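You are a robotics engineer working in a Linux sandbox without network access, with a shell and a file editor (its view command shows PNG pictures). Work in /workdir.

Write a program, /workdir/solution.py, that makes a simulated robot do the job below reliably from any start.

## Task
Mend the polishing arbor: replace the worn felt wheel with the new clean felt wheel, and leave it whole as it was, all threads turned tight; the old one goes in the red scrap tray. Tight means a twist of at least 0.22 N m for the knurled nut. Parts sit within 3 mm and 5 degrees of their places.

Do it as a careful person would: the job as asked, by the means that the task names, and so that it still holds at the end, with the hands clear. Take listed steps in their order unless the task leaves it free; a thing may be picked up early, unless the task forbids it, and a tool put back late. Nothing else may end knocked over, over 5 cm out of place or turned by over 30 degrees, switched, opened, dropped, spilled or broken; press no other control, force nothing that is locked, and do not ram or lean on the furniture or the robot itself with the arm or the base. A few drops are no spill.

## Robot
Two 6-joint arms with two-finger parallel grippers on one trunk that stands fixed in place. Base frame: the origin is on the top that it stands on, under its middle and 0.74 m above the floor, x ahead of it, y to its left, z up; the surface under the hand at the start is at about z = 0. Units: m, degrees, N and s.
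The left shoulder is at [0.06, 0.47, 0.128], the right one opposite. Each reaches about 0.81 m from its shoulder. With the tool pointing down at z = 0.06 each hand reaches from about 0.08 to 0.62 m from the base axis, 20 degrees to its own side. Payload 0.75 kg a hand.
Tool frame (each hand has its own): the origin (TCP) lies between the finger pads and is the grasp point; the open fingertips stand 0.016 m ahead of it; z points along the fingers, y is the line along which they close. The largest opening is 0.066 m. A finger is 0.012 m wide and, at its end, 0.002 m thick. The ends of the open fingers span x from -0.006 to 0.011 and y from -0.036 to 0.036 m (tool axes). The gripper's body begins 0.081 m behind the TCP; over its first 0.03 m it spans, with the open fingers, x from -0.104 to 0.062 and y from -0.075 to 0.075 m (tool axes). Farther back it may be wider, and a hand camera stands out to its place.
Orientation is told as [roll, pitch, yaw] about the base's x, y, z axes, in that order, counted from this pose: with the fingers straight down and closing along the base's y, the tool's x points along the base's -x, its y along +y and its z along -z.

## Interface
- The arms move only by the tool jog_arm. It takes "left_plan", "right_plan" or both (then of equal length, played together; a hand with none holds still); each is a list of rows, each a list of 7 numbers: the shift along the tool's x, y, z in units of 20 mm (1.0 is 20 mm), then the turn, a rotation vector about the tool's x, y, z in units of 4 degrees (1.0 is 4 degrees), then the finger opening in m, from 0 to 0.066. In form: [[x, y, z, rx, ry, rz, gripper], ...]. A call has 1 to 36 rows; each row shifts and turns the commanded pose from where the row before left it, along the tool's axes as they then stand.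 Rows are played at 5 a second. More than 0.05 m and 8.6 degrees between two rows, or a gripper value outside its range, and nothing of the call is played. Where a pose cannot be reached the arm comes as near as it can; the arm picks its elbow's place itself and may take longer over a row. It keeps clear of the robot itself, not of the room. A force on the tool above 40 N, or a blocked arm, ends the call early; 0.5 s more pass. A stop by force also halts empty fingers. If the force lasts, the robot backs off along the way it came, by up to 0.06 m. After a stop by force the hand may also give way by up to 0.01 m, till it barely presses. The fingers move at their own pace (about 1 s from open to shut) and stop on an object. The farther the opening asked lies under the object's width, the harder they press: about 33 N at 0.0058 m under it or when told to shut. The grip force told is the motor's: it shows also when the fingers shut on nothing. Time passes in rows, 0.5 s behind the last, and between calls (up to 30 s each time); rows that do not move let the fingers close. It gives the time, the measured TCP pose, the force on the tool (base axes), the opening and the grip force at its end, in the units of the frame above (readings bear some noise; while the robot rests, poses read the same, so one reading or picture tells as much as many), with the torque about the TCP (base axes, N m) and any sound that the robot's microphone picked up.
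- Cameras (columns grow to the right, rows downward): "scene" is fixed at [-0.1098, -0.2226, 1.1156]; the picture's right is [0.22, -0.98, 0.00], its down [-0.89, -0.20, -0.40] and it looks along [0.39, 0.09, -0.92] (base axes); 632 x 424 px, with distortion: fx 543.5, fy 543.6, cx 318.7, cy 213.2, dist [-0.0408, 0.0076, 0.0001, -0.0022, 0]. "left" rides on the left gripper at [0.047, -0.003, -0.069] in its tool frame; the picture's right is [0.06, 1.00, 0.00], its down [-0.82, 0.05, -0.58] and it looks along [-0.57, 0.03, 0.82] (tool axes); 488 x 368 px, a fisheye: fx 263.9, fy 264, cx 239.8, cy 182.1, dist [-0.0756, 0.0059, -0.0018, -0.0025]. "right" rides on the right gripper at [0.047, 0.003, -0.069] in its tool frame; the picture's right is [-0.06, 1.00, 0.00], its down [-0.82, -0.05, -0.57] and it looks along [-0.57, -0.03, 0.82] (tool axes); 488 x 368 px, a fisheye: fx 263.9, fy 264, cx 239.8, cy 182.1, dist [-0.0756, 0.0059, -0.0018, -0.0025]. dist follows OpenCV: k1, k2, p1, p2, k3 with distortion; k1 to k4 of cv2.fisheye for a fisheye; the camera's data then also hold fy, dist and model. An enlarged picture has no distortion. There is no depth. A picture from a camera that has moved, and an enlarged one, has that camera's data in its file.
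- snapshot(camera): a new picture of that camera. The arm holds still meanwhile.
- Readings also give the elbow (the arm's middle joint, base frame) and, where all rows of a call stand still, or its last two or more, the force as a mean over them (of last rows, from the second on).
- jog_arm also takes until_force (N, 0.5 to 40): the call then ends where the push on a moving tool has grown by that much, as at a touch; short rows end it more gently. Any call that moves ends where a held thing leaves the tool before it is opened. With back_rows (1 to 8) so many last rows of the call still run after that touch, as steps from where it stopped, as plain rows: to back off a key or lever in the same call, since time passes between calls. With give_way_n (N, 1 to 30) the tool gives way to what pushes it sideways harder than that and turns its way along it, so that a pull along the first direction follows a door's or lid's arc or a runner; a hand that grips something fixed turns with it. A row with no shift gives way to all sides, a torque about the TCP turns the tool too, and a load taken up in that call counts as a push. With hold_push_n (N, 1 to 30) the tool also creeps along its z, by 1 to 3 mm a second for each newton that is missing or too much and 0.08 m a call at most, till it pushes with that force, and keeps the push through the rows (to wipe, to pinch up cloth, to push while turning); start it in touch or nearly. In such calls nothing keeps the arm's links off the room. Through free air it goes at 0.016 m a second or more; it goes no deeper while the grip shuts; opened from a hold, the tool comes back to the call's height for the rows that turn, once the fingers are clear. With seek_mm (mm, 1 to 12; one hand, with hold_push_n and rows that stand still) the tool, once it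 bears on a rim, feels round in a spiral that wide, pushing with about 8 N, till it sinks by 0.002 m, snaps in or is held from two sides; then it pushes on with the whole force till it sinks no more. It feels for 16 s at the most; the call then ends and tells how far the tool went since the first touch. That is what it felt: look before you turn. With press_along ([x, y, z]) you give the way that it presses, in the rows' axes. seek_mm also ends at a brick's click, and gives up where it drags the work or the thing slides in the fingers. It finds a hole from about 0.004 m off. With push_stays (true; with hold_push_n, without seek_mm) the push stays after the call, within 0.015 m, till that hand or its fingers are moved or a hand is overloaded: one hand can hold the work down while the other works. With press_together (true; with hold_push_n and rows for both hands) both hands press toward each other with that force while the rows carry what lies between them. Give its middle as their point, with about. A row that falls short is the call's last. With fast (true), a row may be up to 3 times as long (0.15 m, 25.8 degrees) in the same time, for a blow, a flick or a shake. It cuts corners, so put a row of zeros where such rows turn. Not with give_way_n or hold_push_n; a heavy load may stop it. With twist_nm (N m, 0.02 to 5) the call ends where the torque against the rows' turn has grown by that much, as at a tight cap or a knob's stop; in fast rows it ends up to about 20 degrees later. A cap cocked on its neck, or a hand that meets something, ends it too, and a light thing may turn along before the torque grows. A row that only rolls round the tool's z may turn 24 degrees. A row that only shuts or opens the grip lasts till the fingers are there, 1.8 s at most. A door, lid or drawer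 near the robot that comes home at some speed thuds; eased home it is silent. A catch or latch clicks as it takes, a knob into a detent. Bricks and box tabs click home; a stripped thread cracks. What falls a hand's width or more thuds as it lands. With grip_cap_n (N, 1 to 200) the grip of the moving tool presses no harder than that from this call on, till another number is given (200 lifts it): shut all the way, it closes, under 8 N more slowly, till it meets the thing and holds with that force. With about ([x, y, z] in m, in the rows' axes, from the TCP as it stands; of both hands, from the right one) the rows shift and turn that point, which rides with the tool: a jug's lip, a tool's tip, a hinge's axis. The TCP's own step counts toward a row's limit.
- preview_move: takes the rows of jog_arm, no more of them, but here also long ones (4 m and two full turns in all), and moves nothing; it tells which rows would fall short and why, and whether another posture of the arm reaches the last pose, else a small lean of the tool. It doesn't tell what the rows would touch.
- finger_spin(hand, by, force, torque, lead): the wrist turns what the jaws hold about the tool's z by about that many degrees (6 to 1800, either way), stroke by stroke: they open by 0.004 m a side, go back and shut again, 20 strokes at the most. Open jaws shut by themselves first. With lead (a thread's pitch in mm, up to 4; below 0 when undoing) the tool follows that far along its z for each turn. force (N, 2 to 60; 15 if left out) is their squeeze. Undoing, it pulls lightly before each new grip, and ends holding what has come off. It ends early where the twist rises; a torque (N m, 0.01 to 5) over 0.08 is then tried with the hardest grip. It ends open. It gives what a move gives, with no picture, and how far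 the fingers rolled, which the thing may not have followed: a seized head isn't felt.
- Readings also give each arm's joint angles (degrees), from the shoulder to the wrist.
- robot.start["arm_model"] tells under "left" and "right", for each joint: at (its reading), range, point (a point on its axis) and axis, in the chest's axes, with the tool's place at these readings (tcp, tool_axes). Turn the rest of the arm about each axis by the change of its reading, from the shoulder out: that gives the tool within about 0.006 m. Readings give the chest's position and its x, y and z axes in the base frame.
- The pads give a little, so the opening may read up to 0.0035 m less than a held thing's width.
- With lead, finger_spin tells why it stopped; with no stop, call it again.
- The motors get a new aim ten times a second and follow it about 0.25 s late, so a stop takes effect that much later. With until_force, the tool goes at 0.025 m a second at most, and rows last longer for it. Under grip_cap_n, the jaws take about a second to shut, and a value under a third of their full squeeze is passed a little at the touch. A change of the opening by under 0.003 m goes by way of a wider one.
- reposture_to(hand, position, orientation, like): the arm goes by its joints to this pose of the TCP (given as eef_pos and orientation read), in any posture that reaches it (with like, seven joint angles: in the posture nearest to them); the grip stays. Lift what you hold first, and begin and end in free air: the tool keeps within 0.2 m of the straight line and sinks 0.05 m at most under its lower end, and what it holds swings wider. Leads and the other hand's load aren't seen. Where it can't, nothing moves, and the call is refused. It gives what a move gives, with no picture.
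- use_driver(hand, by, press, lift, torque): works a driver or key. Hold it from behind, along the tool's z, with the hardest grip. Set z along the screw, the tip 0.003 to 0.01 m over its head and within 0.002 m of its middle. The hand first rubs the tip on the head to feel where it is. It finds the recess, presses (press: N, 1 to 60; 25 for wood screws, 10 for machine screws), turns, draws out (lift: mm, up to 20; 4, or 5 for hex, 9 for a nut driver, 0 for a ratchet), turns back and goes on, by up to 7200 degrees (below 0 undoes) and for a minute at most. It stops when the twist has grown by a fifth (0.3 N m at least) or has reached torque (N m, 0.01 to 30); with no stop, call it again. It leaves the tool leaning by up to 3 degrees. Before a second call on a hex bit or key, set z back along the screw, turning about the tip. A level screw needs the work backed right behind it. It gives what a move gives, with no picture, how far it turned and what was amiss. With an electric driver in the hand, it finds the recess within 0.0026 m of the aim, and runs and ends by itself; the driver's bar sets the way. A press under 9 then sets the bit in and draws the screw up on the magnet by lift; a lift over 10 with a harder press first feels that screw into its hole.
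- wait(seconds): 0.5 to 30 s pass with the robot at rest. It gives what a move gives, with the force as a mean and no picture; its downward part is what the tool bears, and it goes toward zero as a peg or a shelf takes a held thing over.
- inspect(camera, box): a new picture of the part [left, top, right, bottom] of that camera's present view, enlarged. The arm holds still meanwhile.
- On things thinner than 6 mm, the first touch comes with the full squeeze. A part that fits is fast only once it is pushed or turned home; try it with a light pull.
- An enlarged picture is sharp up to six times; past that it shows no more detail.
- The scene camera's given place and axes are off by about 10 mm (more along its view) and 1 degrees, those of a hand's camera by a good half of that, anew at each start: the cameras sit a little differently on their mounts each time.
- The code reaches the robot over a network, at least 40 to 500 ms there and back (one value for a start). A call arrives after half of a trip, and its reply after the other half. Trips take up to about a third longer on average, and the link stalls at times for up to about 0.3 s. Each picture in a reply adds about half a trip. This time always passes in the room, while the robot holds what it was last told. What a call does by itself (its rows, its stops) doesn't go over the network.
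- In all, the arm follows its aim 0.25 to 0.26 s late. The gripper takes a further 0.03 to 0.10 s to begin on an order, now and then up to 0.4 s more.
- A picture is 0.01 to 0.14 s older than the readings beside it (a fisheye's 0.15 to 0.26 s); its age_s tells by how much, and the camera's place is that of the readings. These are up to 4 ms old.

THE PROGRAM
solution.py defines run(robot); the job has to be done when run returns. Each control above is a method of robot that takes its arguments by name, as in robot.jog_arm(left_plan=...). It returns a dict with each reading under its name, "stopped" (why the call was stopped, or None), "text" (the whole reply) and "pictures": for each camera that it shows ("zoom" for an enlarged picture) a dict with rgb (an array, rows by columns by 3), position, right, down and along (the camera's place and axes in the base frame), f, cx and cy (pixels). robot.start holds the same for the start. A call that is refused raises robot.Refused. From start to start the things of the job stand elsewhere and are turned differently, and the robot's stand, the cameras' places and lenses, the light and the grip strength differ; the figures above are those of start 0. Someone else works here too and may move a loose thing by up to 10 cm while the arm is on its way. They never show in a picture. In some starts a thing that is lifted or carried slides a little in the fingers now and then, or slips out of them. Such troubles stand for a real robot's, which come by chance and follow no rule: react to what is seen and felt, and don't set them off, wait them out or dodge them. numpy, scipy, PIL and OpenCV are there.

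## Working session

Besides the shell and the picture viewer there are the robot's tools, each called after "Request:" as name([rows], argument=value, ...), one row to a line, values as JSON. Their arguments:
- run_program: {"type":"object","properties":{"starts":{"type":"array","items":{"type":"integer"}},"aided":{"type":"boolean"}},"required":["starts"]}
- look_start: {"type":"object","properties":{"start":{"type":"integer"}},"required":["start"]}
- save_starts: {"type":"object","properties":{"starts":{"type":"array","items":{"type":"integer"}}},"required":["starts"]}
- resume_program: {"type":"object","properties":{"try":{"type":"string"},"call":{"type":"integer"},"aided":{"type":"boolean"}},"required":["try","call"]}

Start 0 reads:
time: 0.0
left_eef_pos: [0.3338, 0.2524, 0.284]
left_orientation: [0.6, 0.5, 0.0]
left_contact_force: [-0.4, 0.6, 0.1]
left_wrist_torque: [0.0, 0.04, 0.0]
left_finger_gap: 0.066
left_grip_force: 0.0
left_joint angles: [38.6, -0.4, 0.0, 79.8, -0.1, 101.4, 38.5]
left_elbow: [0.1028, 0.4341, 0.4272]
right_eef_pos: [0.3009, -0.47, 0.3251]
right_orientation: [-0.2, 0.6, 0.2]
right_contact_force: [-0.2, -0.5, -0.2]
right_wrist_torque: [0.0, 0.01, 0.0]
right_finger_gap: 0.0659
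right_grip_force: 0.1
right_joint angles: [0.1, -19.1, 0.0, 90.8, -0.2, 108.9, -0.2]
right_elbow: [0.0181, -0.4703, 0.4311]
chest position: [0.0, 0.0002, 0.128]
chest axes: [[1.0, 0.0, 0.0], [0.0, 1.0, 0.0], [0.0, 0.0, 1.0]]
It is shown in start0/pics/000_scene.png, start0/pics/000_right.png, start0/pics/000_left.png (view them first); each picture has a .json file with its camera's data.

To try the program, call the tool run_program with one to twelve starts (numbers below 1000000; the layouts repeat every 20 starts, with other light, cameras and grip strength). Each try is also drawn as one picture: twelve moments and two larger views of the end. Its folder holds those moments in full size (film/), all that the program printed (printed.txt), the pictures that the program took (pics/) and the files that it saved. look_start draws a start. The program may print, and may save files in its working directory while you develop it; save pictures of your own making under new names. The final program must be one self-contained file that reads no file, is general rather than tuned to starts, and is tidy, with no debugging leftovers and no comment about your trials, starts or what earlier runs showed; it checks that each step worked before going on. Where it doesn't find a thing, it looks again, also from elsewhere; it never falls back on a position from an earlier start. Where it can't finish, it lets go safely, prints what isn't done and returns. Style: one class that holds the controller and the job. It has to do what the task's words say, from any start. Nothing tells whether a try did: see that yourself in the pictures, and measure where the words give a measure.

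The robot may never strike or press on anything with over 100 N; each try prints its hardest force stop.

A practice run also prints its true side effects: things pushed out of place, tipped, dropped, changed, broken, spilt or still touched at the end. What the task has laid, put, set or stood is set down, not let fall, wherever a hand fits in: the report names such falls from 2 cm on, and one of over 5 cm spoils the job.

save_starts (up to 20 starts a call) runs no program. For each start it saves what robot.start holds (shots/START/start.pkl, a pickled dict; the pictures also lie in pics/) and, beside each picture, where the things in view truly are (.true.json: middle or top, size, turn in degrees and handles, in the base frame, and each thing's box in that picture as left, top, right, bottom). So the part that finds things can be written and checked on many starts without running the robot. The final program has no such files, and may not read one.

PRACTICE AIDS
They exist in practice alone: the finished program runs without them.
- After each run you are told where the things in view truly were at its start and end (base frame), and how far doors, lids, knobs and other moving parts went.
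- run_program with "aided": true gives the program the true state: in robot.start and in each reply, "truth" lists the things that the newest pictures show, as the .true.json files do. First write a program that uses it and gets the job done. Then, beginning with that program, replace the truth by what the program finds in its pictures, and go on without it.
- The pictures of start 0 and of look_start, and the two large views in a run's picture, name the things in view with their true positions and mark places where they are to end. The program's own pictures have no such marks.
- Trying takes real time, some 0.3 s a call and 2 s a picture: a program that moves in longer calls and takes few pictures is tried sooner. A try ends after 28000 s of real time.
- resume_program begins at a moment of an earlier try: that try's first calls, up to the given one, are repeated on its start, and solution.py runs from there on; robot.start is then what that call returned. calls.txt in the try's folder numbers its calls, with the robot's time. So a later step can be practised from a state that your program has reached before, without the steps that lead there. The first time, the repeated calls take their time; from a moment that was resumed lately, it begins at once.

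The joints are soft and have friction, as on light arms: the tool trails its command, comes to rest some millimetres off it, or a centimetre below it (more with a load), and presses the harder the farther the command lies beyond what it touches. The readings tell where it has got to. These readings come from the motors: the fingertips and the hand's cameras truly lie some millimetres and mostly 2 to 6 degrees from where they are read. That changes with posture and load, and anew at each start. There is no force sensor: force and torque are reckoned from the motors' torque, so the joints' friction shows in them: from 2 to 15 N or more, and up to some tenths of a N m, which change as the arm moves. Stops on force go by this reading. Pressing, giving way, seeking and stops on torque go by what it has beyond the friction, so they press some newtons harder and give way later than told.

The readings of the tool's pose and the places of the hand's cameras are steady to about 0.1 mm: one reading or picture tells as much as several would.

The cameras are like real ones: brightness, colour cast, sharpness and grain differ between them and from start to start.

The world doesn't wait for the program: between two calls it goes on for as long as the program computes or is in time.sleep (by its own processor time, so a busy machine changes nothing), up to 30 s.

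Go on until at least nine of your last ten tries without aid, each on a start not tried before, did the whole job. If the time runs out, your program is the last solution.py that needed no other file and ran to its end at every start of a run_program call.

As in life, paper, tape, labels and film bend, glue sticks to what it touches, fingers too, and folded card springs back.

```bash
cd /workdir; ls -laR . | head -50; cat start0/pics/*.json; nproc; python3 -V
```

```text
.:
total 16
drwxr-xr-x  4 agent agent 4096 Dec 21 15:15 .
drwxr-xr-x 22 root  root  4096 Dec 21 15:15 ..
drwxr-xr-x  2 agent agent 4096 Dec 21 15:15 pics
drwxr-xr-x  3 agent agent 4096 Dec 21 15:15 start0

./pics:
total 8
drwxr-xr-x 2 agent agent 4096 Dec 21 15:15 .
drwxr-xr-x 4 agent agent 4096 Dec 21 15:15 ..

./start0:
total 12
drwxr-xr-x 3 agent agent 4096 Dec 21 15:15 .
drwxr-xr-x 4 agent agent 4096 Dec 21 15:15 ..
drwxr-xr-x 2 agent agent 4096 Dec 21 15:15 pics

./start0/pics:
total 784
drwxr-xr-x 2 agent agent   4096 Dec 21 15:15 .
drwxr-xr-x 3 agent agent   4096 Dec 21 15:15 ..
-rw-r--r-- 1 agent agent    273 Jan  1  1970 000_left.json
-rw-r--r-- 1 agent agent 226043 Jan  1  1970 000_left.png
-rw-r--r-- 1 agent agent    279 Jan  1  1970 000_right.json
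-rw-r--r-- 1 agent agent 199199 Jan  1  1970 000_right.png
-rw-r--r-- 1 agent agent    277 Jan  1  1970 000_scene.json
-rw-r--r-- 1 agent agent 351875 Jan  1  1970 000_scene.png
{"position": [0.2872, 0.2488, 0.3522], "right": [-0.0592, 0.9982, 0.0112], "down": [0.822, 0.0424, 0.568], "along": [0.5665, 0.0428, -0.823], "f": 263.9, "cx": 239.8, "cy": 182.1, "fy": 264.0, "dist": [-0.0756, 0.0059, -0.0018, -0.0025], "model": "fisheye", "age_s": 0.193}{"position": [0.2545, -0.4669, 0.3941], "right": [0.0563, 0.9984, -0.0038], "down": [0.8236, -0.0442, 0.5655], "along": [0.5644, -0.0349, -0.8247], "f": 263.9, "cx": 239.8, "cy": 182.1, "fy": 264.0, "dist": [-0.0756, 0.0059, -0.0018, -0.0025], "model": "fisheye", "age_s": 0.218}{"position": [-0.1098, -0.2226, 1.1156], "right": [0.22, -0.9755, 0.0], "down": [-0.8939, -0.2016, -0.4005], "along": [0.3906, 0.0881, -0.9163], "f": 543.5, "cx": 318.7, "cy": 213.2, "fy": 543.6, "dist": [-0.0408, 0.0076, 0.0001, -0.0022, 0], "model": "radial", "age_s": 0.073}2
Python 3.13.15
```

View /workdir/start0/pics/000_scene.png

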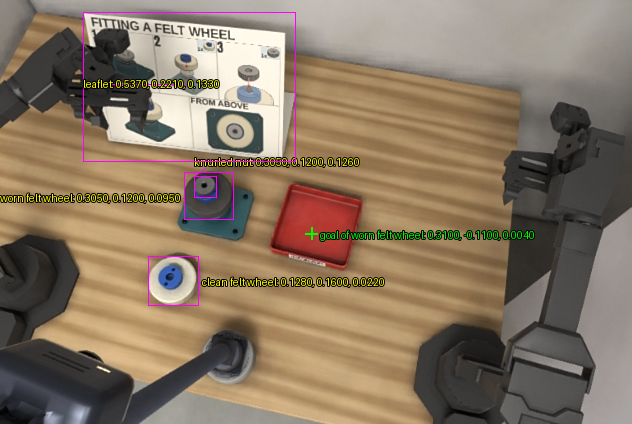

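View /workdir/start0/pics/000_right.png

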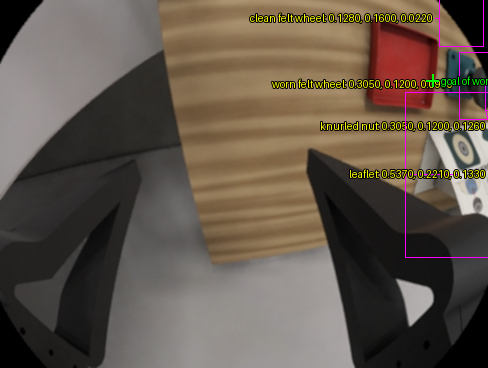

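View /workdir/start0/pics/000_left.png

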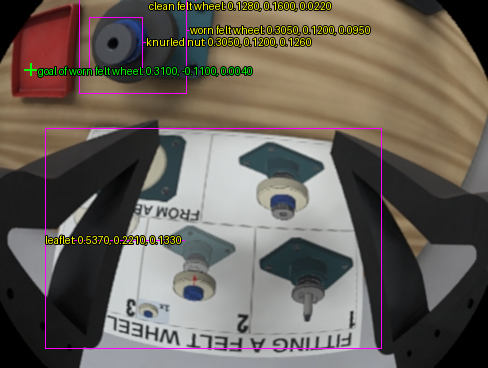

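Request:
save_starts(starts=[0,1,2,3,4,5,6,7,8,9])

```text
shots/0: start.pkl, pics/000_scene.true.json, pics/000_right.true.json, pics/000_left.true.json
shots/1: start.pkl, pics/000_scene.true.json, pics/000_right.true.json, pics/000_left.true.json
shots/2: start.pkl, pics/000_scene.true.json, pics/000_right.true.json, pics/000_left.true.json
shots/3: start.pkl, pics/000_scene.true.json, pics/000_right.true.json, pics/000_left.true.json
shots/4: start.pkl, pics/000_scene.true.json, pics/000_right.true.json, pics/000_left.true.json
shots/5: start.pkl, pics/000_scene.true.json, pics/000_right.true.json, pics/000_left.true.json
shots/6: start.pkl, pics/000_scene.true.json, pics/000_right.true.json, pics/000_left.true.json
shots/7: start.pkl, pics/000_scene.true.json, pics/000_right.true.json, pics/000_left.true.json
shots/8: start.pkl, pics/000_scene.true.json, pics/000_right.true.json, pics/000_left.true.json
shots/9: start.pkl, pics/000_scene.true.json, pics/000_right.true.json, pics/000_left.true.json
```

Request:
save_starts(starts=[10,11,12,13,14,15,16,17,18,19])

```text
shots/10: start.pkl, pics/000_scene.true.json, pics/000_right.true.json, pics/000_left.true.json
shots/11: start.pkl, pics/000_scene.true.json, pics/000_right.true.json, pics/000_left.true.json
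shots/12: start.pkl, pics/000_scene.true.json, pics/000_right.true.json, pics/000_left.true.json
shots/13: start.pkl, pics/000_scene.true.json, pics/000_right.true.json, pics/000_left.true.json
shots/14: start.pkl, pics/000_scene.true.json, pics/000_right.true.json, pics/000_left.true.json
shots/15: start.pkl, pics/000_scene.true.json, pics/000_right.true.json, pics/000_left.true.json
shots/16: start.pkl, pics/000_scene.true.json, pics/000_right.true.json, pics/000_left.true.json
shots/17: start.pkl, pics/000_scene.true.json, pics/000_right.true.json, pics/000_left.true.json
shots/18: start.pkl, pics/000_scene.true.json, pics/000_right.true.json, pics/000_left.true.json
shots/19: start.pkl, pics/000_scene.true.json, pics/000_right.true.json, pics/000_left.true.json
```

```bash
cd /workdir; ls shots/0 shots/0/pics; cat shots/0/pics/000_scene.true.json; echo; python3 -c "
import pickle
s=pickle.load(open('shots/0/start.pkl','rb'))
for k,v in s.items():
    if k=='pictures':
        for c,p in v.items(): print(c,{a:(b if a!='rgb' else b.shape) for a,b in p.items()})
    else: print(k,':',v)
"
```

```text
shots/0:
pics
start.pkl

shots/0/pics:
000_left.json
000_left.png
000_left.true.json
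000_right.json
000_right.png
000_right.true.json
000_scene.json
000_scene.png
000_scene.true.json
{"time_s": 0.0, "things": [{"name": "clean felt wheel", "centre": [0.128, 0.16, 0.022], "size": [0.1, 0.1, 0.044], "yaw": -9.0, "tilt": 0, "foot_top_z": [0.0, 0.044], "box": [148, 256, 198, 305]}, {"name": "knurled nut", "centre": [0.305, 0.12, 0.126], "size": [0.042, 0.042, 0.017], "yaw": -90.0, "tilt": 0, "foot_top_z": [0.117, 0.134], "box": [194, 176, 216, 197]}, {"name": "worn felt wheel", "centre": [0.305, 0.12, 0.095], "size": [0.1, 0.1, 0.044], "yaw": -90.0, "tilt": 0, "foot_top_z": [0.073, 0.117], "box": [184, 172, 233, 219]}, {"name": "felt scrap", "top": [0.31, -0.11, 0.004], "size": [0.164, 0.154], "yaw": -93.0}, {"name": "leaflet", "centre": [0.537, 0.221, 0.133], "size": [0.42, 0.193, 0.265], "yaw": -86.0, "tilt": 0, "foot_top_z": [0.0, 0.265], "box": [83, 12, 295, 161]}]}
stopped : None
text : time: 0.0
left_eef_pos: [0.3338, 0.2524, 0.284]
left_orientation: [0.6, 0.5, 0.0]
left_contact_force: [-0.4, 0.6, 0.1]
left_wrist_torque: [0.0, 0.04, 0.0]
left_finger_gap: 0.066
left_grip_force: 0.0
left_joint angles: [38.6, -0.4, 0.0, 79.8, -0.1, 101.4, 38.5]
left_elbow: [0.1028, 0.4341, 0.4272]
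right_eef_pos: [0.3009, -0.47, 0.3251]
right_orientation: [-0.2, 0.6, 0.2]
right_contact_force: [-0.2, -0.5, -0.2]
right_wrist_torque: [0.0, 0.01, 0.0]
right_finger_gap: 0.0659
right_grip_force: 0.1
right_joint angles: [0.1, -19.1, 0.0, 90.8, -0.2, 108.9, -0.2]
right_elbow: [0.0181, -0.4703, 0.4311]
chest position: [0.0, 0.0002, 0.128]
chest axes: [[1.0, 0.0, 0.0], [0.0, 1.0, 0.0], [0.0, 0.0, 1.0]]
time : 0.0
left_eef_pos : [0.3338, 0.2524, 0.284]
left_orientation : [0.6, 0.5, 0.0]
left_contact_force : [-0.4, 0.6, 0.1]
left_wrist_torque : [0.0, 0.04, 0.0]
left_finger_gap : 0.066
left_grip_force : 0.0
left_joint angles : [38.6, -0.4, 0.0, 79.8, -0.1, 101.4, 38.5]
left_elbow : [0.1028, 0.4341, 0.4272]
right_eef_pos : [0.3009, -0.47, 0.3251]
right_orientation : [-0.2, 0.6, 0.2]
right_contact_force : [-0.2, -0.5, -0.2]
right_wrist_torque : [0.0, 0.01, 0.0]
right_finger_gap : 0.0659
right_grip_force : 0.1
right_joint angles : [0.1, -19.1, 0.0, 90.8, -0.2, 108.9, -0.2]
right_elbow : [0.0181, -0.4703, 0.4311]
chest position : [0.0, 0.0002, 0.128]
chest axes : [[1.0, 0.0, 0.0], [0.0, 1.0, 0.0], [0.0, 0.0, 1.0]]
scene {'position': array([-0.1098, -0.2226,  1.1156]), 'right': array([ 0.22  , -0.9755,  0.    ]), 'down': array([-0.8939, -0.2016, -0.4005]), 'along': array([ 0.3906,  0.0881, -0.9163]), 'f': 543.5, 'cx': 318.7, 'cy': 213.2, 'fy': 543.6, 'dist': array([-0.0408,  0.0076,  0.0001, -0.0022,  0.    ]), 'model': 'radial', 'age_s': 0.073, 'rgb': (424, 632, 3)}
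right {'position': array([ 0.2545, -0.4669,  0.3941]), 'right': array([ 0.0563,  0.9984, -0.0038]), 'down': array([ 0.8236, -0.0442,  0.5655]), 'along': array([ 0.5644, -0.0349, -0.8247]), 'f': 263.9, 'cx': 239.8, 'cy': 182.1, 'fy': 264.0, 'dist': array([-0.0756,  0.0059, -0.0018, -0.0025]), 'model': 'fisheye', 'age_s': 0.218, 'rgb': (368, 488, 3)}
left {'position': array([0.2872, 0.2488, 0.3522]), 'right': array([-0.0592,  0.9982,  0.0112]), 'down': array([0.822 , 0.0424, 0.568 ]), 'along': array([ 0.5665,  0.0428, -0.823 ]), 'f': 263.9, 'cx': 239.8, 'cy': 182.1, 'fy': 264.0, 'dist': array([-0.0756,  0.0059, -0.0018, -0.0025]), 'model': 'fisheye', 'age_s': 0.193, 'rgb': (368, 488, 3)}
arm_model : {'left': {'at': [38.58, -0.42, 0.0, 79.8, -0.14, 101.41, 38.46], 'range': [[-175.0, 175.0], [-104.0, 70.0], [0.0, 0.0], [2.0, 178.0], [-175.0, 175.0], [-105.0, 126.0], [-175.0, 175.0]], 'point': [[0.06, 0.47, -0.048], [0.06, 0.47, 0.0], [0.06, 0.47, 0.0], [0.1048, 0.4342, 0.3005], [0.2585, 0.3116, 0.3373], [0.3353, 0.2503, 0.3558], [0.3344, 0.2514, 0.251]], 'axis': [[0.0, 0.0, -1.0], [0.6237, 0.7817, 0.0], [0.0, 0.0, 0.0], [0.6237, 0.7817, 0.0], [-0.7683, 0.613, -0.1843], [0.6233, 0.782, 0.0024], [0.0092, -0.0104, 0.9999]], 'slides': [False, False, False, False, False, False, False], 'tcp': [0.3336, 0.2524, 0.156], 'tool_axes': [[-1.0, 0.0009, 0.0084], [0.001, 0.9999, 0.0104], [-0.0084, 0.0104, -0.9999]]}, 'right': {'at': [0.12, -19.08, 0.0, 90.84, -0.19, 108.93, -0.18], 'range': [[-175.0, 175.0], [-104.0, 70.0], [0.0, 0.0], [2.0, 178.0], [-175.0, 175.0], [-105.0, 126.0], [-175.0, 175.0]], 'point': [[0.06, -0.47, -0.048], [0.06, -0.47, 0.0], [0.06, -0.47, 0.0], [0.0182, -0.4701, 0.303], [0.2081, -0.4697, 0.3656], [0.3031, -0.4695, 0.3969], [0.3019, -0.4698, 0.2922]], 'axis': [[0.0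, 0.0, 1.0], [-0.0021, 1.0, 0.0], [0.0, 0.0, 0.0], [-0.0021, 1.0, 0.0], [0.9497, 0.002, 0.313], [-0.0011, 1.0, -0.0032], [-0.012, -0.0032, -0.9999]], 'slides': [False, False, False, False, False, False, False], 'tcp': [0.3008, -0.4701, 0.1972], 'tool_axes': [[-0.9999, -0.0034, 0.0112], [-0.0034, 1.0, -0.0031], [-0.0112, -0.0032, -0.9999]]}}
```

```bash
cd /workdir; python3 -c "
import json,pickle
import numpy as np, cv2
for i in range(20):
    t=json.load(open(f'shots/{i}/pics/000_scene.true.json'))
    s=pickle.load(open(f'shots/{i}/start.pkl','rb'))
    print(i,s['left_eef_pos'],s['right_eef_pos'],s['scene']['position'])
    for th in t['things']:
        print('   ',{k:v for k,v in th.items() if k not in('box','tilt')})
ims=[cv2.imread(f'shots/{i}/pics/000_scene.png') for i in range(20)]
for k in range(2):
    cv2.imwrite(f'pics/all{k}.png',np.vstack([np.hstack(ims[k*9+r*3:k*9+r*3+3]) for r in range(3)]))
"
```

```text
Traceback (most recent call last):
  File "<string>", line 7, in <module>
    print(i,s['left_eef_pos'],s['right_eef_pos'],s['scene']['position'])
                                                 ~^^^^^^^^^
KeyError: 'scene'
```

View /workdir/pics/all0.png

```text
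The path /workdir/pics/all0.png does not exist. Please provide a valid path.
```

```bash
cd /workdir; python3 -c "
import json,pickle
import numpy as np, cv2
for i in range(20):
    t=json.load(open(f'shots/{i}/pics/000_scene.true.json'))
    s=pickle.load(open(f'shots/{i}/start.pkl','rb'))
    print(i,s['left_eef_pos'],s['right_eef_pos'],s['pictures']['scene']['position'])
    for th in t['things']:
        print('   ',*[v for k,v in th.items() if k not in('box','tilt')])
ims=[cv2.imread(f'shots/{i}/pics/000_scene.png') for i in range(20)]
for k in range(2):
    cv2.imwrite(f'pics/all{k}.png',np.vstack([np.hstack(ims[k*9+r*3:k*9+r*3+3]) for r in range(3)]))
"
```

```text
0 [0.3338, 0.2524, 0.284] [0.3009, -0.47, 0.3251] [-0.1098 -0.2226  1.1156]
    clean felt wheel [0.128, 0.16, 0.022] [0.1, 0.1, 0.044] -9.0 [0.0, 0.044]
    knurled nut [0.305, 0.12, 0.126] [0.042, 0.042, 0.017] -90.0 [0.117, 0.134]
    worn felt wheel [0.305, 0.12, 0.095] [0.1, 0.1, 0.044] -90.0 [0.073, 0.117]
    felt scrap [0.31, -0.11, 0.004] [0.164, 0.154] -93.0
    leaflet [0.537, 0.221, 0.133] [0.42, 0.193, 0.265] -86.0 [0.0, 0.265]
1 [0.2964, 0.1936, 0.2842] [0.2847, -0.0519, 0.2825] [-0.2888 -0.5198  0.4896]
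    clean felt wheel [0.343, 0.282, 0.022] [0.1, 0.1, 0.044] 26.0 [0.0, 0.044]
    knurled nut [0.255, 0.07, 0.126] [0.042, 0.042, 0.017] -90.0 [0.117, 0.134]
    worn felt wheel [0.255, 0.07, 0.095] [0.1, 0.1, 0.044] -90.0 [0.073, 0.117]
    felt scrap [0.26, -0.16, 0.004] [0.164, 0.154] -93.0
    red scrap tray [0.26, -0.16, 0.015] [0.17, 0.16, 0.03] -93.0 [0.0, 0.03]
    leaflet [0.549, 0.107, 0.133] [0.42, 0.193, 0.265] -89.0 [0.0, 0.265]
2 [0.2785, 0.0743, 0.2829] [0.3108, -0.1668, 0.2833] [ 0.0014 -0.2268  1.0022]
    clean felt wheel [0.218, 0.199, 0.022] [0.1, 0.1, 0.044] -32.0 [0.0, 0.044]
    knurled nut [0.305, -0.03, 0.126] [0.042, 0.042, 0.017] -90.0 [0.117, 0.134]
    worn felt wheel [0.305, -0.03, 0.095] [0.1, 0.1, 0.044] -90.0 [0.073, 0.117]
    felt scrap [0.31, -0.26, 0.004] [0.164, 0.154] -93.0
    red scrap tray [0.31, -0.26, 0.015] [0.17, 0.16, 0.03] -93.0 [0.0, 0.03]
    leaflet [0.578, -0.105, 0.133] [0.42, 0.193, 0.265] -83.0 [0.0, 0.265]
3 [0.3135, 0.1622, 0.2833] [0.2639, -0.1174, 0.3069] [-0.1296 -0.545   1.1487]
    clean felt wheel [0.392, 0.153, 0.022] [0.1, 0.1, 0.044] -141.0 [0.0, 0.044]
    knurled nut [0.305, 0.02, 0.126] [0.042, 0.042, 0.017] -90.0 [0.117, 0.134]
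    worn felt wheel [0.305, 0.02, 0.095] [0.1, 0.1, 0.044] -90.0 [0.073, 0.117]
    felt scrap [0.31, -0.21, 0.004] [0.164, 0.154] -93.0
    red scrap tray [0.31, -0.21, 0.015] [0.17, 0.16, 0.03] -93.0 [0.0, 0.03]
    leaflet [0.603, -0.027, 0.133] [0.42, 0.193, 0.265] -91.0 [0.0, 0.265]
4 [0.3251, 0.1373, 0.2834] [0.2669, -0.109, 0.2835] [-0.0601  0.0226  1.328 ]
    clean felt wheel [0.318, 0.204, 0.022] [0.1, 0.1, 0.044] -82.0 [0.0, 0.044]
    knurled nut [0.305, 0.02, 0.126] [0.042, 0.042, 0.017] -90.0 [0.117, 0.134]
    worn felt wheel [0.305, 0.02, 0.095] [0.1, 0.1, 0.044] -90.0 [0.073, 0.117]
    felt scrap [0.31, -0.21, 0.004] [0.164, 0.154] -93.0
    red scrap tray [0.31, -0.21, 0.015] [0.17, 0.16, 0.03] -93.0 [0.0, 0.03]
    leaflet [0.567, 0.08, 0.133] [0.42, 0.193, 0.265] -91.0 [0.0, 0.265]
5 [0.2815, 0.0621, 0.2828] [0.2888, -0.2034, 0.2836] [-0.1117 -0.2207  0.9571]
    clean felt wheel [0.23, 0.154, 0.022] [0.1, 0.1, 0.044] -129.0 [0.0, 0.044]
    knurled nut [0.205, -0.03, 0.126] [0.042, 0.042, 0.017] -90.0 [0.117, 0.134]
    worn felt wheel [0.205, -0.03, 0.095] [0.1, 0.1, 0.044] -90.0 [0.073, 0.117]
    felt scrap [0.21, -0.26, 0.004] [0.164, 0.154] -93.0
    leaflet [0.46, 0.096, 0.133] [0.42, 0.193, 0.265] -80.0 [0.0, 0.265]
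    red scrap tray [0.21, -0.26, 0.015] [0.17, 0.16, 0.03] -93.0 [0.0, 0.03]
6 [0.2746, 0.0887, 0.2831] [0.2571, -0.1312, 0.3151] [-0.0451  0.2957  1.2839]
    clean felt wheel [0.35, 0.181, 0.022] [0.1, 0.1, 0.044] 0.0 [0.0, 0.044]
    knurled nut [0.255, -0.03, 0.126] [0.042, 0.042, 0.017] -90.0 [0.117, 0.134]
    worn felt wheel [0.255, -0.03, 0.095] [0.1, 0.1, 0.044] -90.0 [0.073, 0.117]
    felt scrap [0.26, -0.26, 0.004] [0.164, 0.154] -93.0
    red scrap tray [0.26, -0.26, 0.015] [0.17, 0.16, 0.03] -93.0 [0.0, 0.03]
    leaflet [0.542, 0.009, 0.133] [0.42, 0.193, 0.265] -98.0 [0.0, 0.265]
7 [0.2814, 0.2145, 0.3233] [0.286, -0.0401, 0.283] [-0.2335 -0.4087  0.8485]
    clean felt wheel [0.156, 0.314, 0.022] [0.1, 0.1, 0.044] 44.0 [0.0, 0.044]
    knurled nut [0.255, 0.07, 0.126] [0.042, 0.042, 0.017] -90.0 [0.117, 0.134]
    worn felt wheel [0.255, 0.07, 0.095] [0.1, 0.1, 0.044] -90.0 [0.073, 0.117]
    felt scrap [0.26, -0.16, 0.004] [0.164, 0.154] -93.0
    leaflet [0.441, 0.186, 0.133] [0.42, 0.193, 0.265] -94.0 [0.0, 0.265]
    red scrap tray [0.26, -0.16, 0.015] [0.17, 0.16, 0.03] -93.0 [0.0, 0.03]
8 [0.272, 0.0968, 0.2836] [0.3183, -0.1528, 0.2838] [-0.1437  0.0778  1.2998]
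    clean felt wheel [0.356, 0.221, 0.022] [0.1, 0.1, 0.044] -49.0 [0.0, 0.044]
    knurled nut [0.305, 0.02, 0.126] [0.042, 0.042, 0.017] -90.0 [0.117, 0.134]
    worn felt wheel [0.305, 0.02, 0.095] [0.1, 0.1, 0.044] -90.0 [0.073, 0.117]
    felt scrap [0.31, -0.21, 0.004] [0.164, 0.154] -93.0
    red scrap tray [0.31, -0.21, 0.015] [0.17, 0.16, 0.03] -93.0 [0.0, 0.03]
    leaflet [0.599, 0.102, 0.133] [0.42, 0.193, 0.265] -90.0 [0.0, 0.265]
9 [0.3216, 0.1453, 0.2834] [0.2702, -0.1007, 0.2831] [ 0.0522 -0.1658  0.976 ]
    clean felt wheel [0.338, 0.172, 0.022] [0.1, 0.1, 0.044] -17.0 [0.0, 0.044]
    knurled nut [0.305, 0.02, 0.126] [0.042, 0.042, 0.017] -90.0 [0.117, 0.134]
    worn felt wheel [0.305, 0.02, 0.095] [0.1, 0.1, 0.044] -90.0 [0.073, 0.117]
    felt scrap [0.31, -0.21, 0.004] [0.164, 0.154] -93.0
    red scrap tray [0.31, -0.21, 0.015] [0.17, 0.16, 0.03] -93.0 [0.0, 0.03]
    leaflet [0.559, 0.044, 0.133] [0.42, 0.193, 0.265] -87.0 [0.0, 0.265]
10 [0.2813, 0.0628, 0.2826] [0.2963, -0.1924, 0.284] [0.0104 0.0216 1.0088]
    clean felt wheel [0.282, 0.21, 0.022] [0.1, 0.1, 0.044] 117.0 [0.0, 0.044]
    knurled nut [0.255, -0.03, 0.126] [0.042, 0.042, 0.017] -90.0 [0.117, 0.134]
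    worn felt wheel [0.255, -0.03, 0.095] [0.1, 0.1, 0.044] -90.0 [0.073, 0.117]
    felt scrap [0.26, -0.26, 0.004] [0.164, 0.154] -93.0
    red scrap tray [0.26, -0.26, 0.015] [0.17, 0.16, 0.03] -93.0 [0.0, 0.03]
    leaflet [0.555, 0.012, 0.133] [0.42, 0.193, 0.265] -84.0 [0.0, 0.265]
11 [0.3042, 0.288, 0.2844] [0.2863, -0.0377, 0.2831] [-0.0493 -0.1712  0.9747]
    clean felt wheel [0.185, 0.279, 0.022] [0.1, 0.1, 0.044] 170.0 [0.0, 0.044]
    knurled nut [0.205, 0.07, 0.126] [0.042, 0.042, 0.017] -90.0 [0.117, 0.134]
    worn felt wheel [0.205, 0.07, 0.095] [0.1, 0.1, 0.044] -90.0 [0.073, 0.117]
    felt scrap [0.21, -0.16, 0.004] [0.164, 0.154] -93.0
    red scrap tray [0.21, -0.16, 0.015] [0.17, 0.16, 0.03] -93.0 [0.0, 0.03]
    leaflet [0.487, 0.118, 0.133] [0.42, 0.193, 0.265] -93.0 [0.0, 0.265]
12 [0.3163, 0.1562, 0.2836] [0.2665, -0.1103, 0.2833] [-0.114   0.1257  1.2899]
    clean felt wheel [0.337, 0.184, 0.022] [0.1, 0.1, 0.044] -48.0 [0.0, 0.044]
    knurled nut [0.305, 0.02, 0.126] [0.042, 0.042, 0.017] -90.0 [0.117, 0.134]
    worn felt wheel [0.305, 0.02, 0.095] [0.1, 0.1, 0.044] -90.0 [0.073, 0.117]
    felt scrap [0.31, -0.21, 0.004] [0.164, 0.154] -93.0
    red scrap tray [0.31, -0.21, 0.015] [0.17, 0.16, 0.03] -93.0 [0.0, 0.03]
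    leaflet [0.592, 0.074, 0.133] [0.42, 0.193, 0.265] -88.0 [0.0, 0.265]
13 [0.2978, 0.1902, 0.2837] [0.2783, -0.0781, 0.2827] [0.0589 0.2712 0.9507]
    clean felt wheel [0.309, 0.22, 0.022] [0.1, 0.1, 0.044] -146.0 [0.0, 0.044]
    knurled nut [0.305, 0.07, 0.126] [0.042, 0.042, 0.017] -90.0 [0.117, 0.134]
    worn felt wheel [0.305, 0.07, 0.095] [0.1, 0.1, 0.044] -90.0 [0.073, 0.117]
    felt scrap [0.31, -0.16, 0.004] [0.164, 0.154] -93.0
    red scrap tray [0.31, -0.16, 0.015] [0.17, 0.16, 0.03] -93.0 [0.0, 0.03]
    leaflet [0.554, 0.171, 0.133] [0.42, 0.193, 0.265] -82.0 [0.0, 0.265]
14 [0.2734, 0.0908, 0.2827] [0.3102, -0.1694, 0.3137] [0.0893 0.0324 0.9824]
    clean felt wheel [0.345, 0.169, 0.022] [0.1, 0.1, 0.044] -164.0 [0.0, 0.044]
    knurled nut [0.305, 0.02, 0.126] [0.042, 0.042, 0.017] -90.0 [0.117, 0.134]
    worn felt wheel [0.305, 0.02, 0.095] [0.1, 0.1, 0.044] -90.0 [0.073, 0.117]
    felt scrap [0.31, -0.21, 0.004] [0.164, 0.154] -93.0
    red scrap tray [0.31, -0.21, 0.015] [0.17, 0.16, 0.03] -93.0 [0.0, 0.03]
    leaflet [0.591, 0.0, 0.133] [0.42, 0.193, 0.265] -94.0 [0.0, 0.265]
15 [0.2811, 0.0634, 0.2823] [0.2896, -0.2027, 0.2843] [-0.1173  0.062   1.0127]
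    clean felt wheel [0.106, 0.134, 0.022] [0.1, 0.1, 0.044] -170.0 [0.0, 0.044]
    knurled nut [0.205, -0.03, 0.126] [0.042, 0.042, 0.017] -90.0 [0.117, 0.134]
    worn felt wheel [0.205, -0.03, 0.095] [0.1, 0.1, 0.044] -90.0 [0.073, 0.117]
    felt scrap [0.21, -0.26, 0.004] [0.164, 0.154] -93.0
    leaflet [0.482, 0.013, 0.133] [0.42, 0.193, 0.265] -99.0 [0.0, 0.265]
    red scrap tray [0.21, -0.26, 0.015] [0.17, 0.16, 0.03] -93.0 [0.0, 0.03]
16 [0.2841, 0.049, 0.2827] [0.3096, -0.1699, 0.2838] [ 0.0896 -0.0699  0.9685]
    clean felt wheel [0.396, 0.079, 0.022] [0.1, 0.1, 0.044] 167.0 [0.0, 0.044]
    knurled nut [0.305, -0.03, 0.126] [0.042, 0.042, 0.017] -90.0 [0.117, 0.134]
    worn felt wheel [0.305, -0.03, 0.095] [0.1, 0.1, 0.044] -90.0 [0.073, 0.117]
    felt scrap [0.31, -0.26, 0.004] [0.164, 0.154] -93.0
    red scrap tray [0.31, -0.26, 0.015] [0.17, 0.16, 0.03] -93.0 [0.0, 0.03]
    leaflet [0.595, -0.131, 0.133] [0.42, 0.193, 0.265] -93.0 [0.0, 0.265]
17 [0.3157, 0.1585, 0.2833] [0.2804, -0.0698, 0.2825] [-0.1241 -0.134   1.3474]
    clean felt wheel [0.174, 0.263, 0.022] [0.1, 0.1, 0.044] 39.0 [0.0, 0.044]
    knurled nut [0.255, 0.02, 0.126] [0.042, 0.042, 0.017] -90.0 [0.117, 0.134]
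    worn felt wheel [0.255, 0.02, 0.095] [0.1, 0.1, 0.044] -90.0 [0.073, 0.117]
    felt scrap [0.26, -0.21, 0.004] [0.164, 0.154] -93.0
    red scrap tray [0.26, -0.21, 0.015] [0.17, 0.16, 0.03] -93.0 [0.0, 0.03]
    leaflet [0.558, -0.056, 0.133] [0.42, 0.193, 0.265] -100.0 [0.0, 0.265]
18 [0.3045, 0.1795, 0.2834] [0.2669, -0.1094, 0.2829] [-0.1221  0.4279  0.8515]
    clean felt wheel [0.188, 0.249, 0.022] [0.1, 0.1, 0.044] 4.0 [0.0, 0.044]
    knurled nut [0.255, 0.02, 0.126] [0.042, 0.042, 0.017] -90.0 [0.117, 0.134]
    worn felt wheel [0.255, 0.02, 0.095] [0.1, 0.1, 0.044] -90.0 [0.073, 0.117]
    felt scrap [0.26, -0.21, 0.004] [0.164, 0.154] -93.0
    red scrap tray [0.26, -0.21, 0.015] [0.17, 0.16, 0.03] -93.0 [0.0, 0.03]
    leaflet [0.539, 0.118, 0.133] [0.42, 0.193, 0.265] -83.0 [0.0, 0.265]
19 [0.3152, 0.1591, 0.2837] [0.2793, -0.075, 0.2829] [-0.1611  0.014   0.9833]
    clean felt wheel [0.161, 0.236, 0.022] [0.1, 0.1, 0.044] 43.0 [0.0, 0.044]
    knurled nut [0.205, 0.02, 0.126] [0.042, 0.042, 0.017] -90.0 [0.117, 0.134]
    worn felt wheel [0.205, 0.02, 0.095] [0.1, 0.1, 0.044] -90.0 [0.073, 0.117]
    felt scrap [0.21, -0.21, 0.004] [0.164, 0.154] -93.0
    leaflet [0.458, 0.117, 0.133] [0.42, 0.193, 0.265] -78.0 [0.0, 0.265]
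    red scrap tray [0.21, -0.21, 0.015] [0.17, 0.16, 0.03] -93.0 [0.0, 0.03]
```

View /workdir/pics/all0.png

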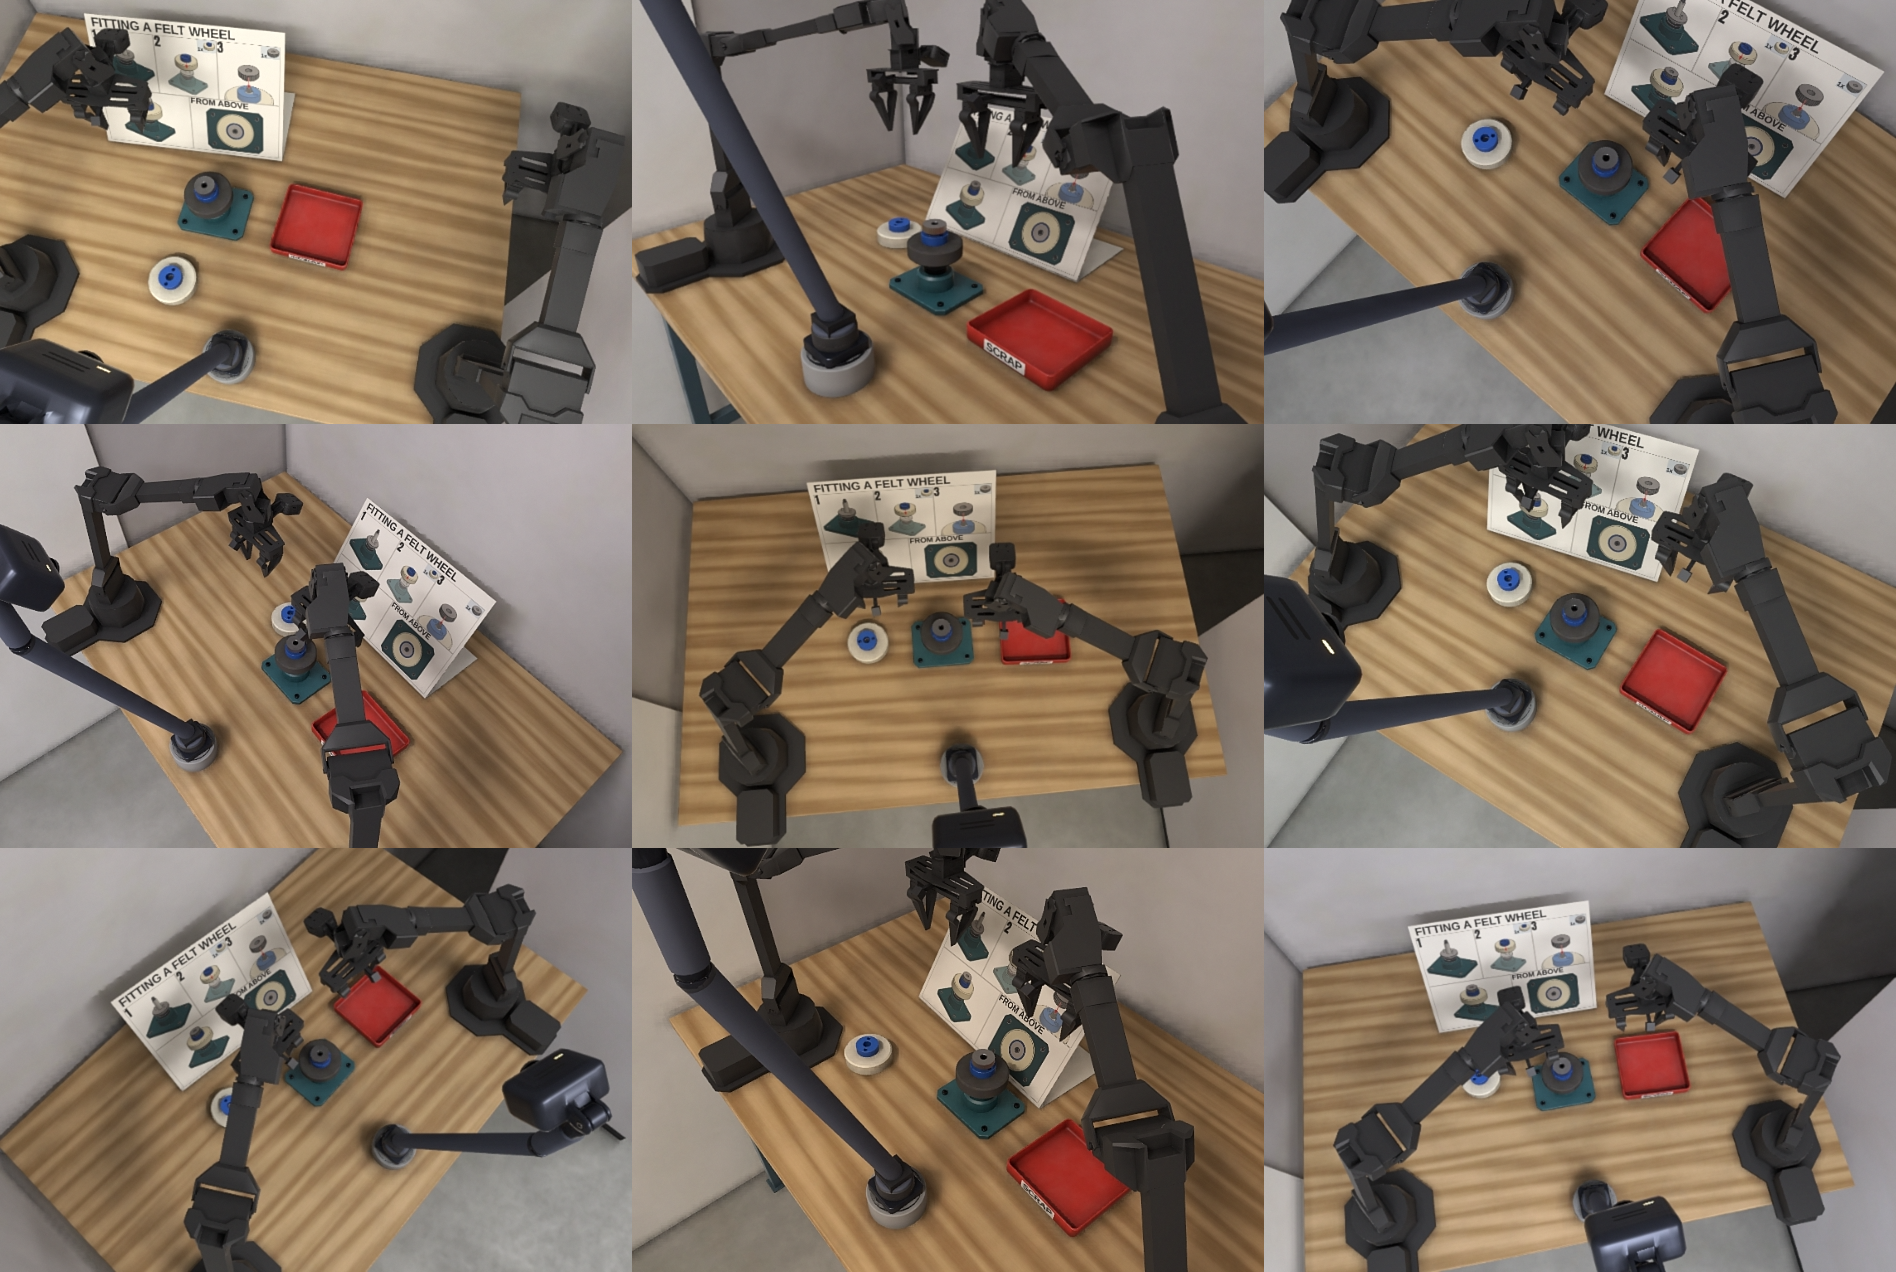

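View /workdir/pics/all1.png

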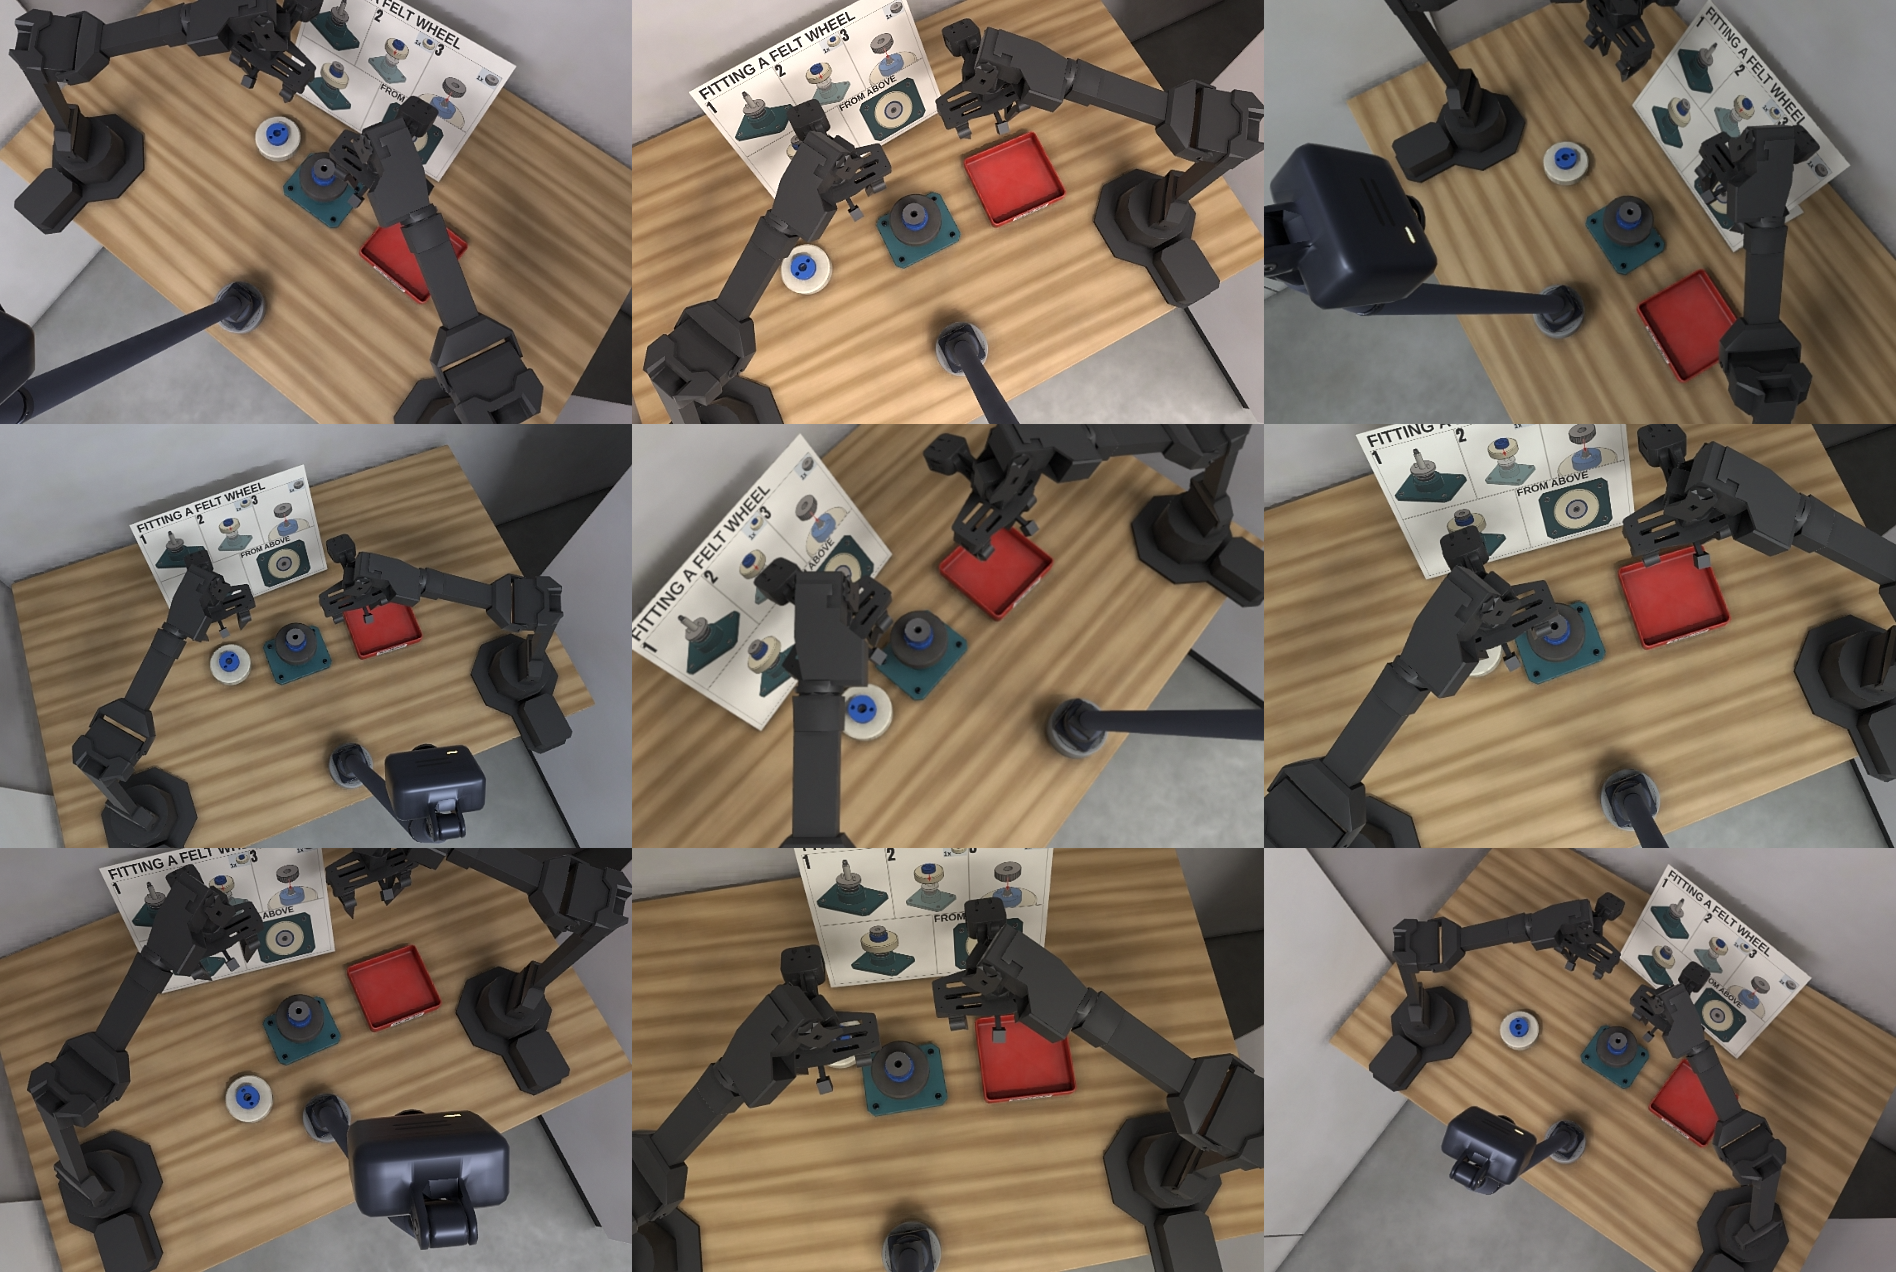

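```bash
cd /workdir; cat > solution.py <<'E'
import numpy as np, cv2
def run(robot):
    def z(cam,box,n):
        r=robot.inspect(camera=cam,box=box)
        p=r['pictures']['zoom']
        print(n,{k:(v if k!='rgb' else v.shape) for k,v in p.items()})
        print(r['text'])
        cv2.imwrite(n+'.png',p['rgb'][...,::-1])
    z('scene',[235,205,355,325],'arbor')
    z('scene',[235,205,335,275],'arbor2')
    z('scene',[290,100,500,290],'leaf')
    z('left',[60,100,430,368],'leaf2')
    print(robot.start.get('truth'))
E
```

```text
(no output)
```

Request:
run_program(starts=[1], aided=true)

```text
start 1: the program ran to its end; ended at 2 s after 4 calls; force stops 0; side effects: none; picture: runs/003_start1/film.png
truly, at the start (base frame, m): clean felt wheel middle [0.343, 0.282, 0.022], turned 26.0 degrees; knurled nut middle [0.255, 0.07, 0.126], turned -90.0 degrees; worn felt wheel middle [0.255, 0.07, 0.095], turned -90.0 degrees; felt scrap top [0.26, -0.16, 0.004], turned -93.0 degrees; red scrap tray middle [0.26, -0.16, 0.015], turned -93.0 degrees; leaflet middle [0.549, 0.107, 0.133], turned -89.0 degrees
truly, at the end (base frame, m): clean felt wheel middle [0.343, 0.282, 0.022], turned 26.0 degrees; knurled nut middle [0.255, 0.07, 0.126], turned -90.0 degrees; worn felt wheel middle [0.255, 0.07, 0.095], turned -90.0 degrees; felt scrap top [0.26, -0.16, 0.004], turned -93.0 degrees; red scrap tray middle [0.26, -0.16, 0.015], turned -93.0 degrees; leaflet middle [0.549, 0.107, 0.133], turned -89.0 degrees
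arbor {'position': array([-0.2888, -0.5198,  0.4896]), 'right': array([ 0.7127, -0.7015,  0.    ]), 'down': array([-0.2645, -0.2687, -0.9262]), 'along': array([ 0.6497,  0.66  , -0.3771]), 'f': 1754.8, 'cx': 398.9, 'cy': 28.7, 'age_s': 0.058, 'rgb': (421, 632, 3)}
3.50 times; it has an f, cx and cy of its own
arbor2 {'position': array([-0.2888, -0.5198,  0.4896]), 'right': array([ 0.7127, -0.7015,  0.    ]), 'down': array([-0.2645, -0.2687, -0.9262]), 'along': array([ 0.6497,  0.66  , -0.3771]), 'f': 3012.0, 'cx': 518.6, 'cy': 49.4, 'age_s': 0.121, 'rgb': (421, 632, 3)}
6.01 times; it has an f, cx and cy of its own
leaf {'position': array([-0.2888, -0.5198,  0.4896]), 'right': array([ 0.7127, -0.7015,  0.    ]), 'down': array([-0.2645, -0.2687, -0.9262]), 'along': array([ 0.6497,  0.66  , -0.3771]), 'f': 1102.0, 'cx': 146.1, 'cy': 250.9, 'age_s': 0.117, 'rgb': (421, 632, 3)}
2.20 times; it has an f, cx and cy of its own
leaf2 {'position': array([0.2499, 0.1903, 0.3522]), 'right': array([-0.0586,  0.9982,  0.0117]), 'down': array([0.8214, 0.0416, 0.5687]), 'along': array([ 0.5672,  0.0428, -0.8225]), 'f': 179.1, 'cx': 228.6, 'cy': 155.7, 'age_s': 0.218, 'rgb': (488, 488, 3)}
0.68 times; it has an f, cx and cy of its own
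[{'name': 'clean felt wheel', 'centre': [0.343, 0.282, 0.022], 'size': [0.1, 0.1, 0.044], 'yaw': 26.0, 'tilt': 0, 'foot_top_z': [0.0, 0.044]}, {'name': 'knurled nut', 'centre': [0.255, 0.07, 0.126], 'size': [0.042, 0.042, 0.017], 'yaw': -90.0, 'tilt': 0, 'foot_top_z': [0.117, 0.134]}, {'name': 'worn felt wheel', 'centre': [0.255, 0.07, 0.095], 'size': [0.1, 0.1, 0.044], 'yaw': -90.0, 'tilt': 0, 'foot_top_z': [0.073, 0.117]}, {'name': 'felt scrap', 'top': [0.26, -0.16, 0.004], 'size': [0.164, 0.154], 'yaw': -93.0}, {'name': 'red scrap tray', 'centre': [0.26, -0.16, 0.015], 'size': [0.17, 0.16, 0.03], 'yaw': -93.0, 'tilt': 0, 'foot_top_z': [0.0, 0.03]}, {'name': 'leaflet', 'centre': [0.549, 0.107, 0.133], 'size': [0.42, 0.193, 0.265], 'yaw': -89.0, 'tilt': 0, 'foot_top_z': [0.0, 0.265]}]
```

```bash
cd /workdir; ls -R runs/003_start1; cat runs/003_start1/calls.txt; cd runs/003_start1; python3 -c "
import cv2,numpy as np,glob
f=lambda n: cv2.imread(glob.glob('**/'+n+'.png',recursive=True)[0])
a=np.vstack([np.hstack([f('arbor'),f('arbor2')]),np.hstack([f('leaf'),cv2.resize(f('leaf2'),(632,421))])])
cv2.imwrite('/workdir/pics/v.png',a)"
```

```text
runs/003_start1:
arbor.png
arbor2.png
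calls.txt
film
film.png
leaf.png
leaf2.png
pics
printed.txt
solution.py

runs/003_start1/film:
00_0s.png
01_0s.png
02_0s.png
03_0s.png
04_0s.png
05_0s.png
06_2s.png
07_2s.png
08_2s.png
09_2s.png
10_2s.png
11_2s.png

runs/003_start1/pics:
000_left.json
000_left.png
000_right.json
000_right.png
000_scene.json
000_scene.png
001_zoom.json
001_zoom.png
002_zoom.json
002_zoom.png
003_zoom.json
003_zoom.png
004_zoom.json
004_zoom.png
1 0.2 s inspect
2 0.8 s inspect
3 1.3 s inspect
4 1.8 s inspect
```

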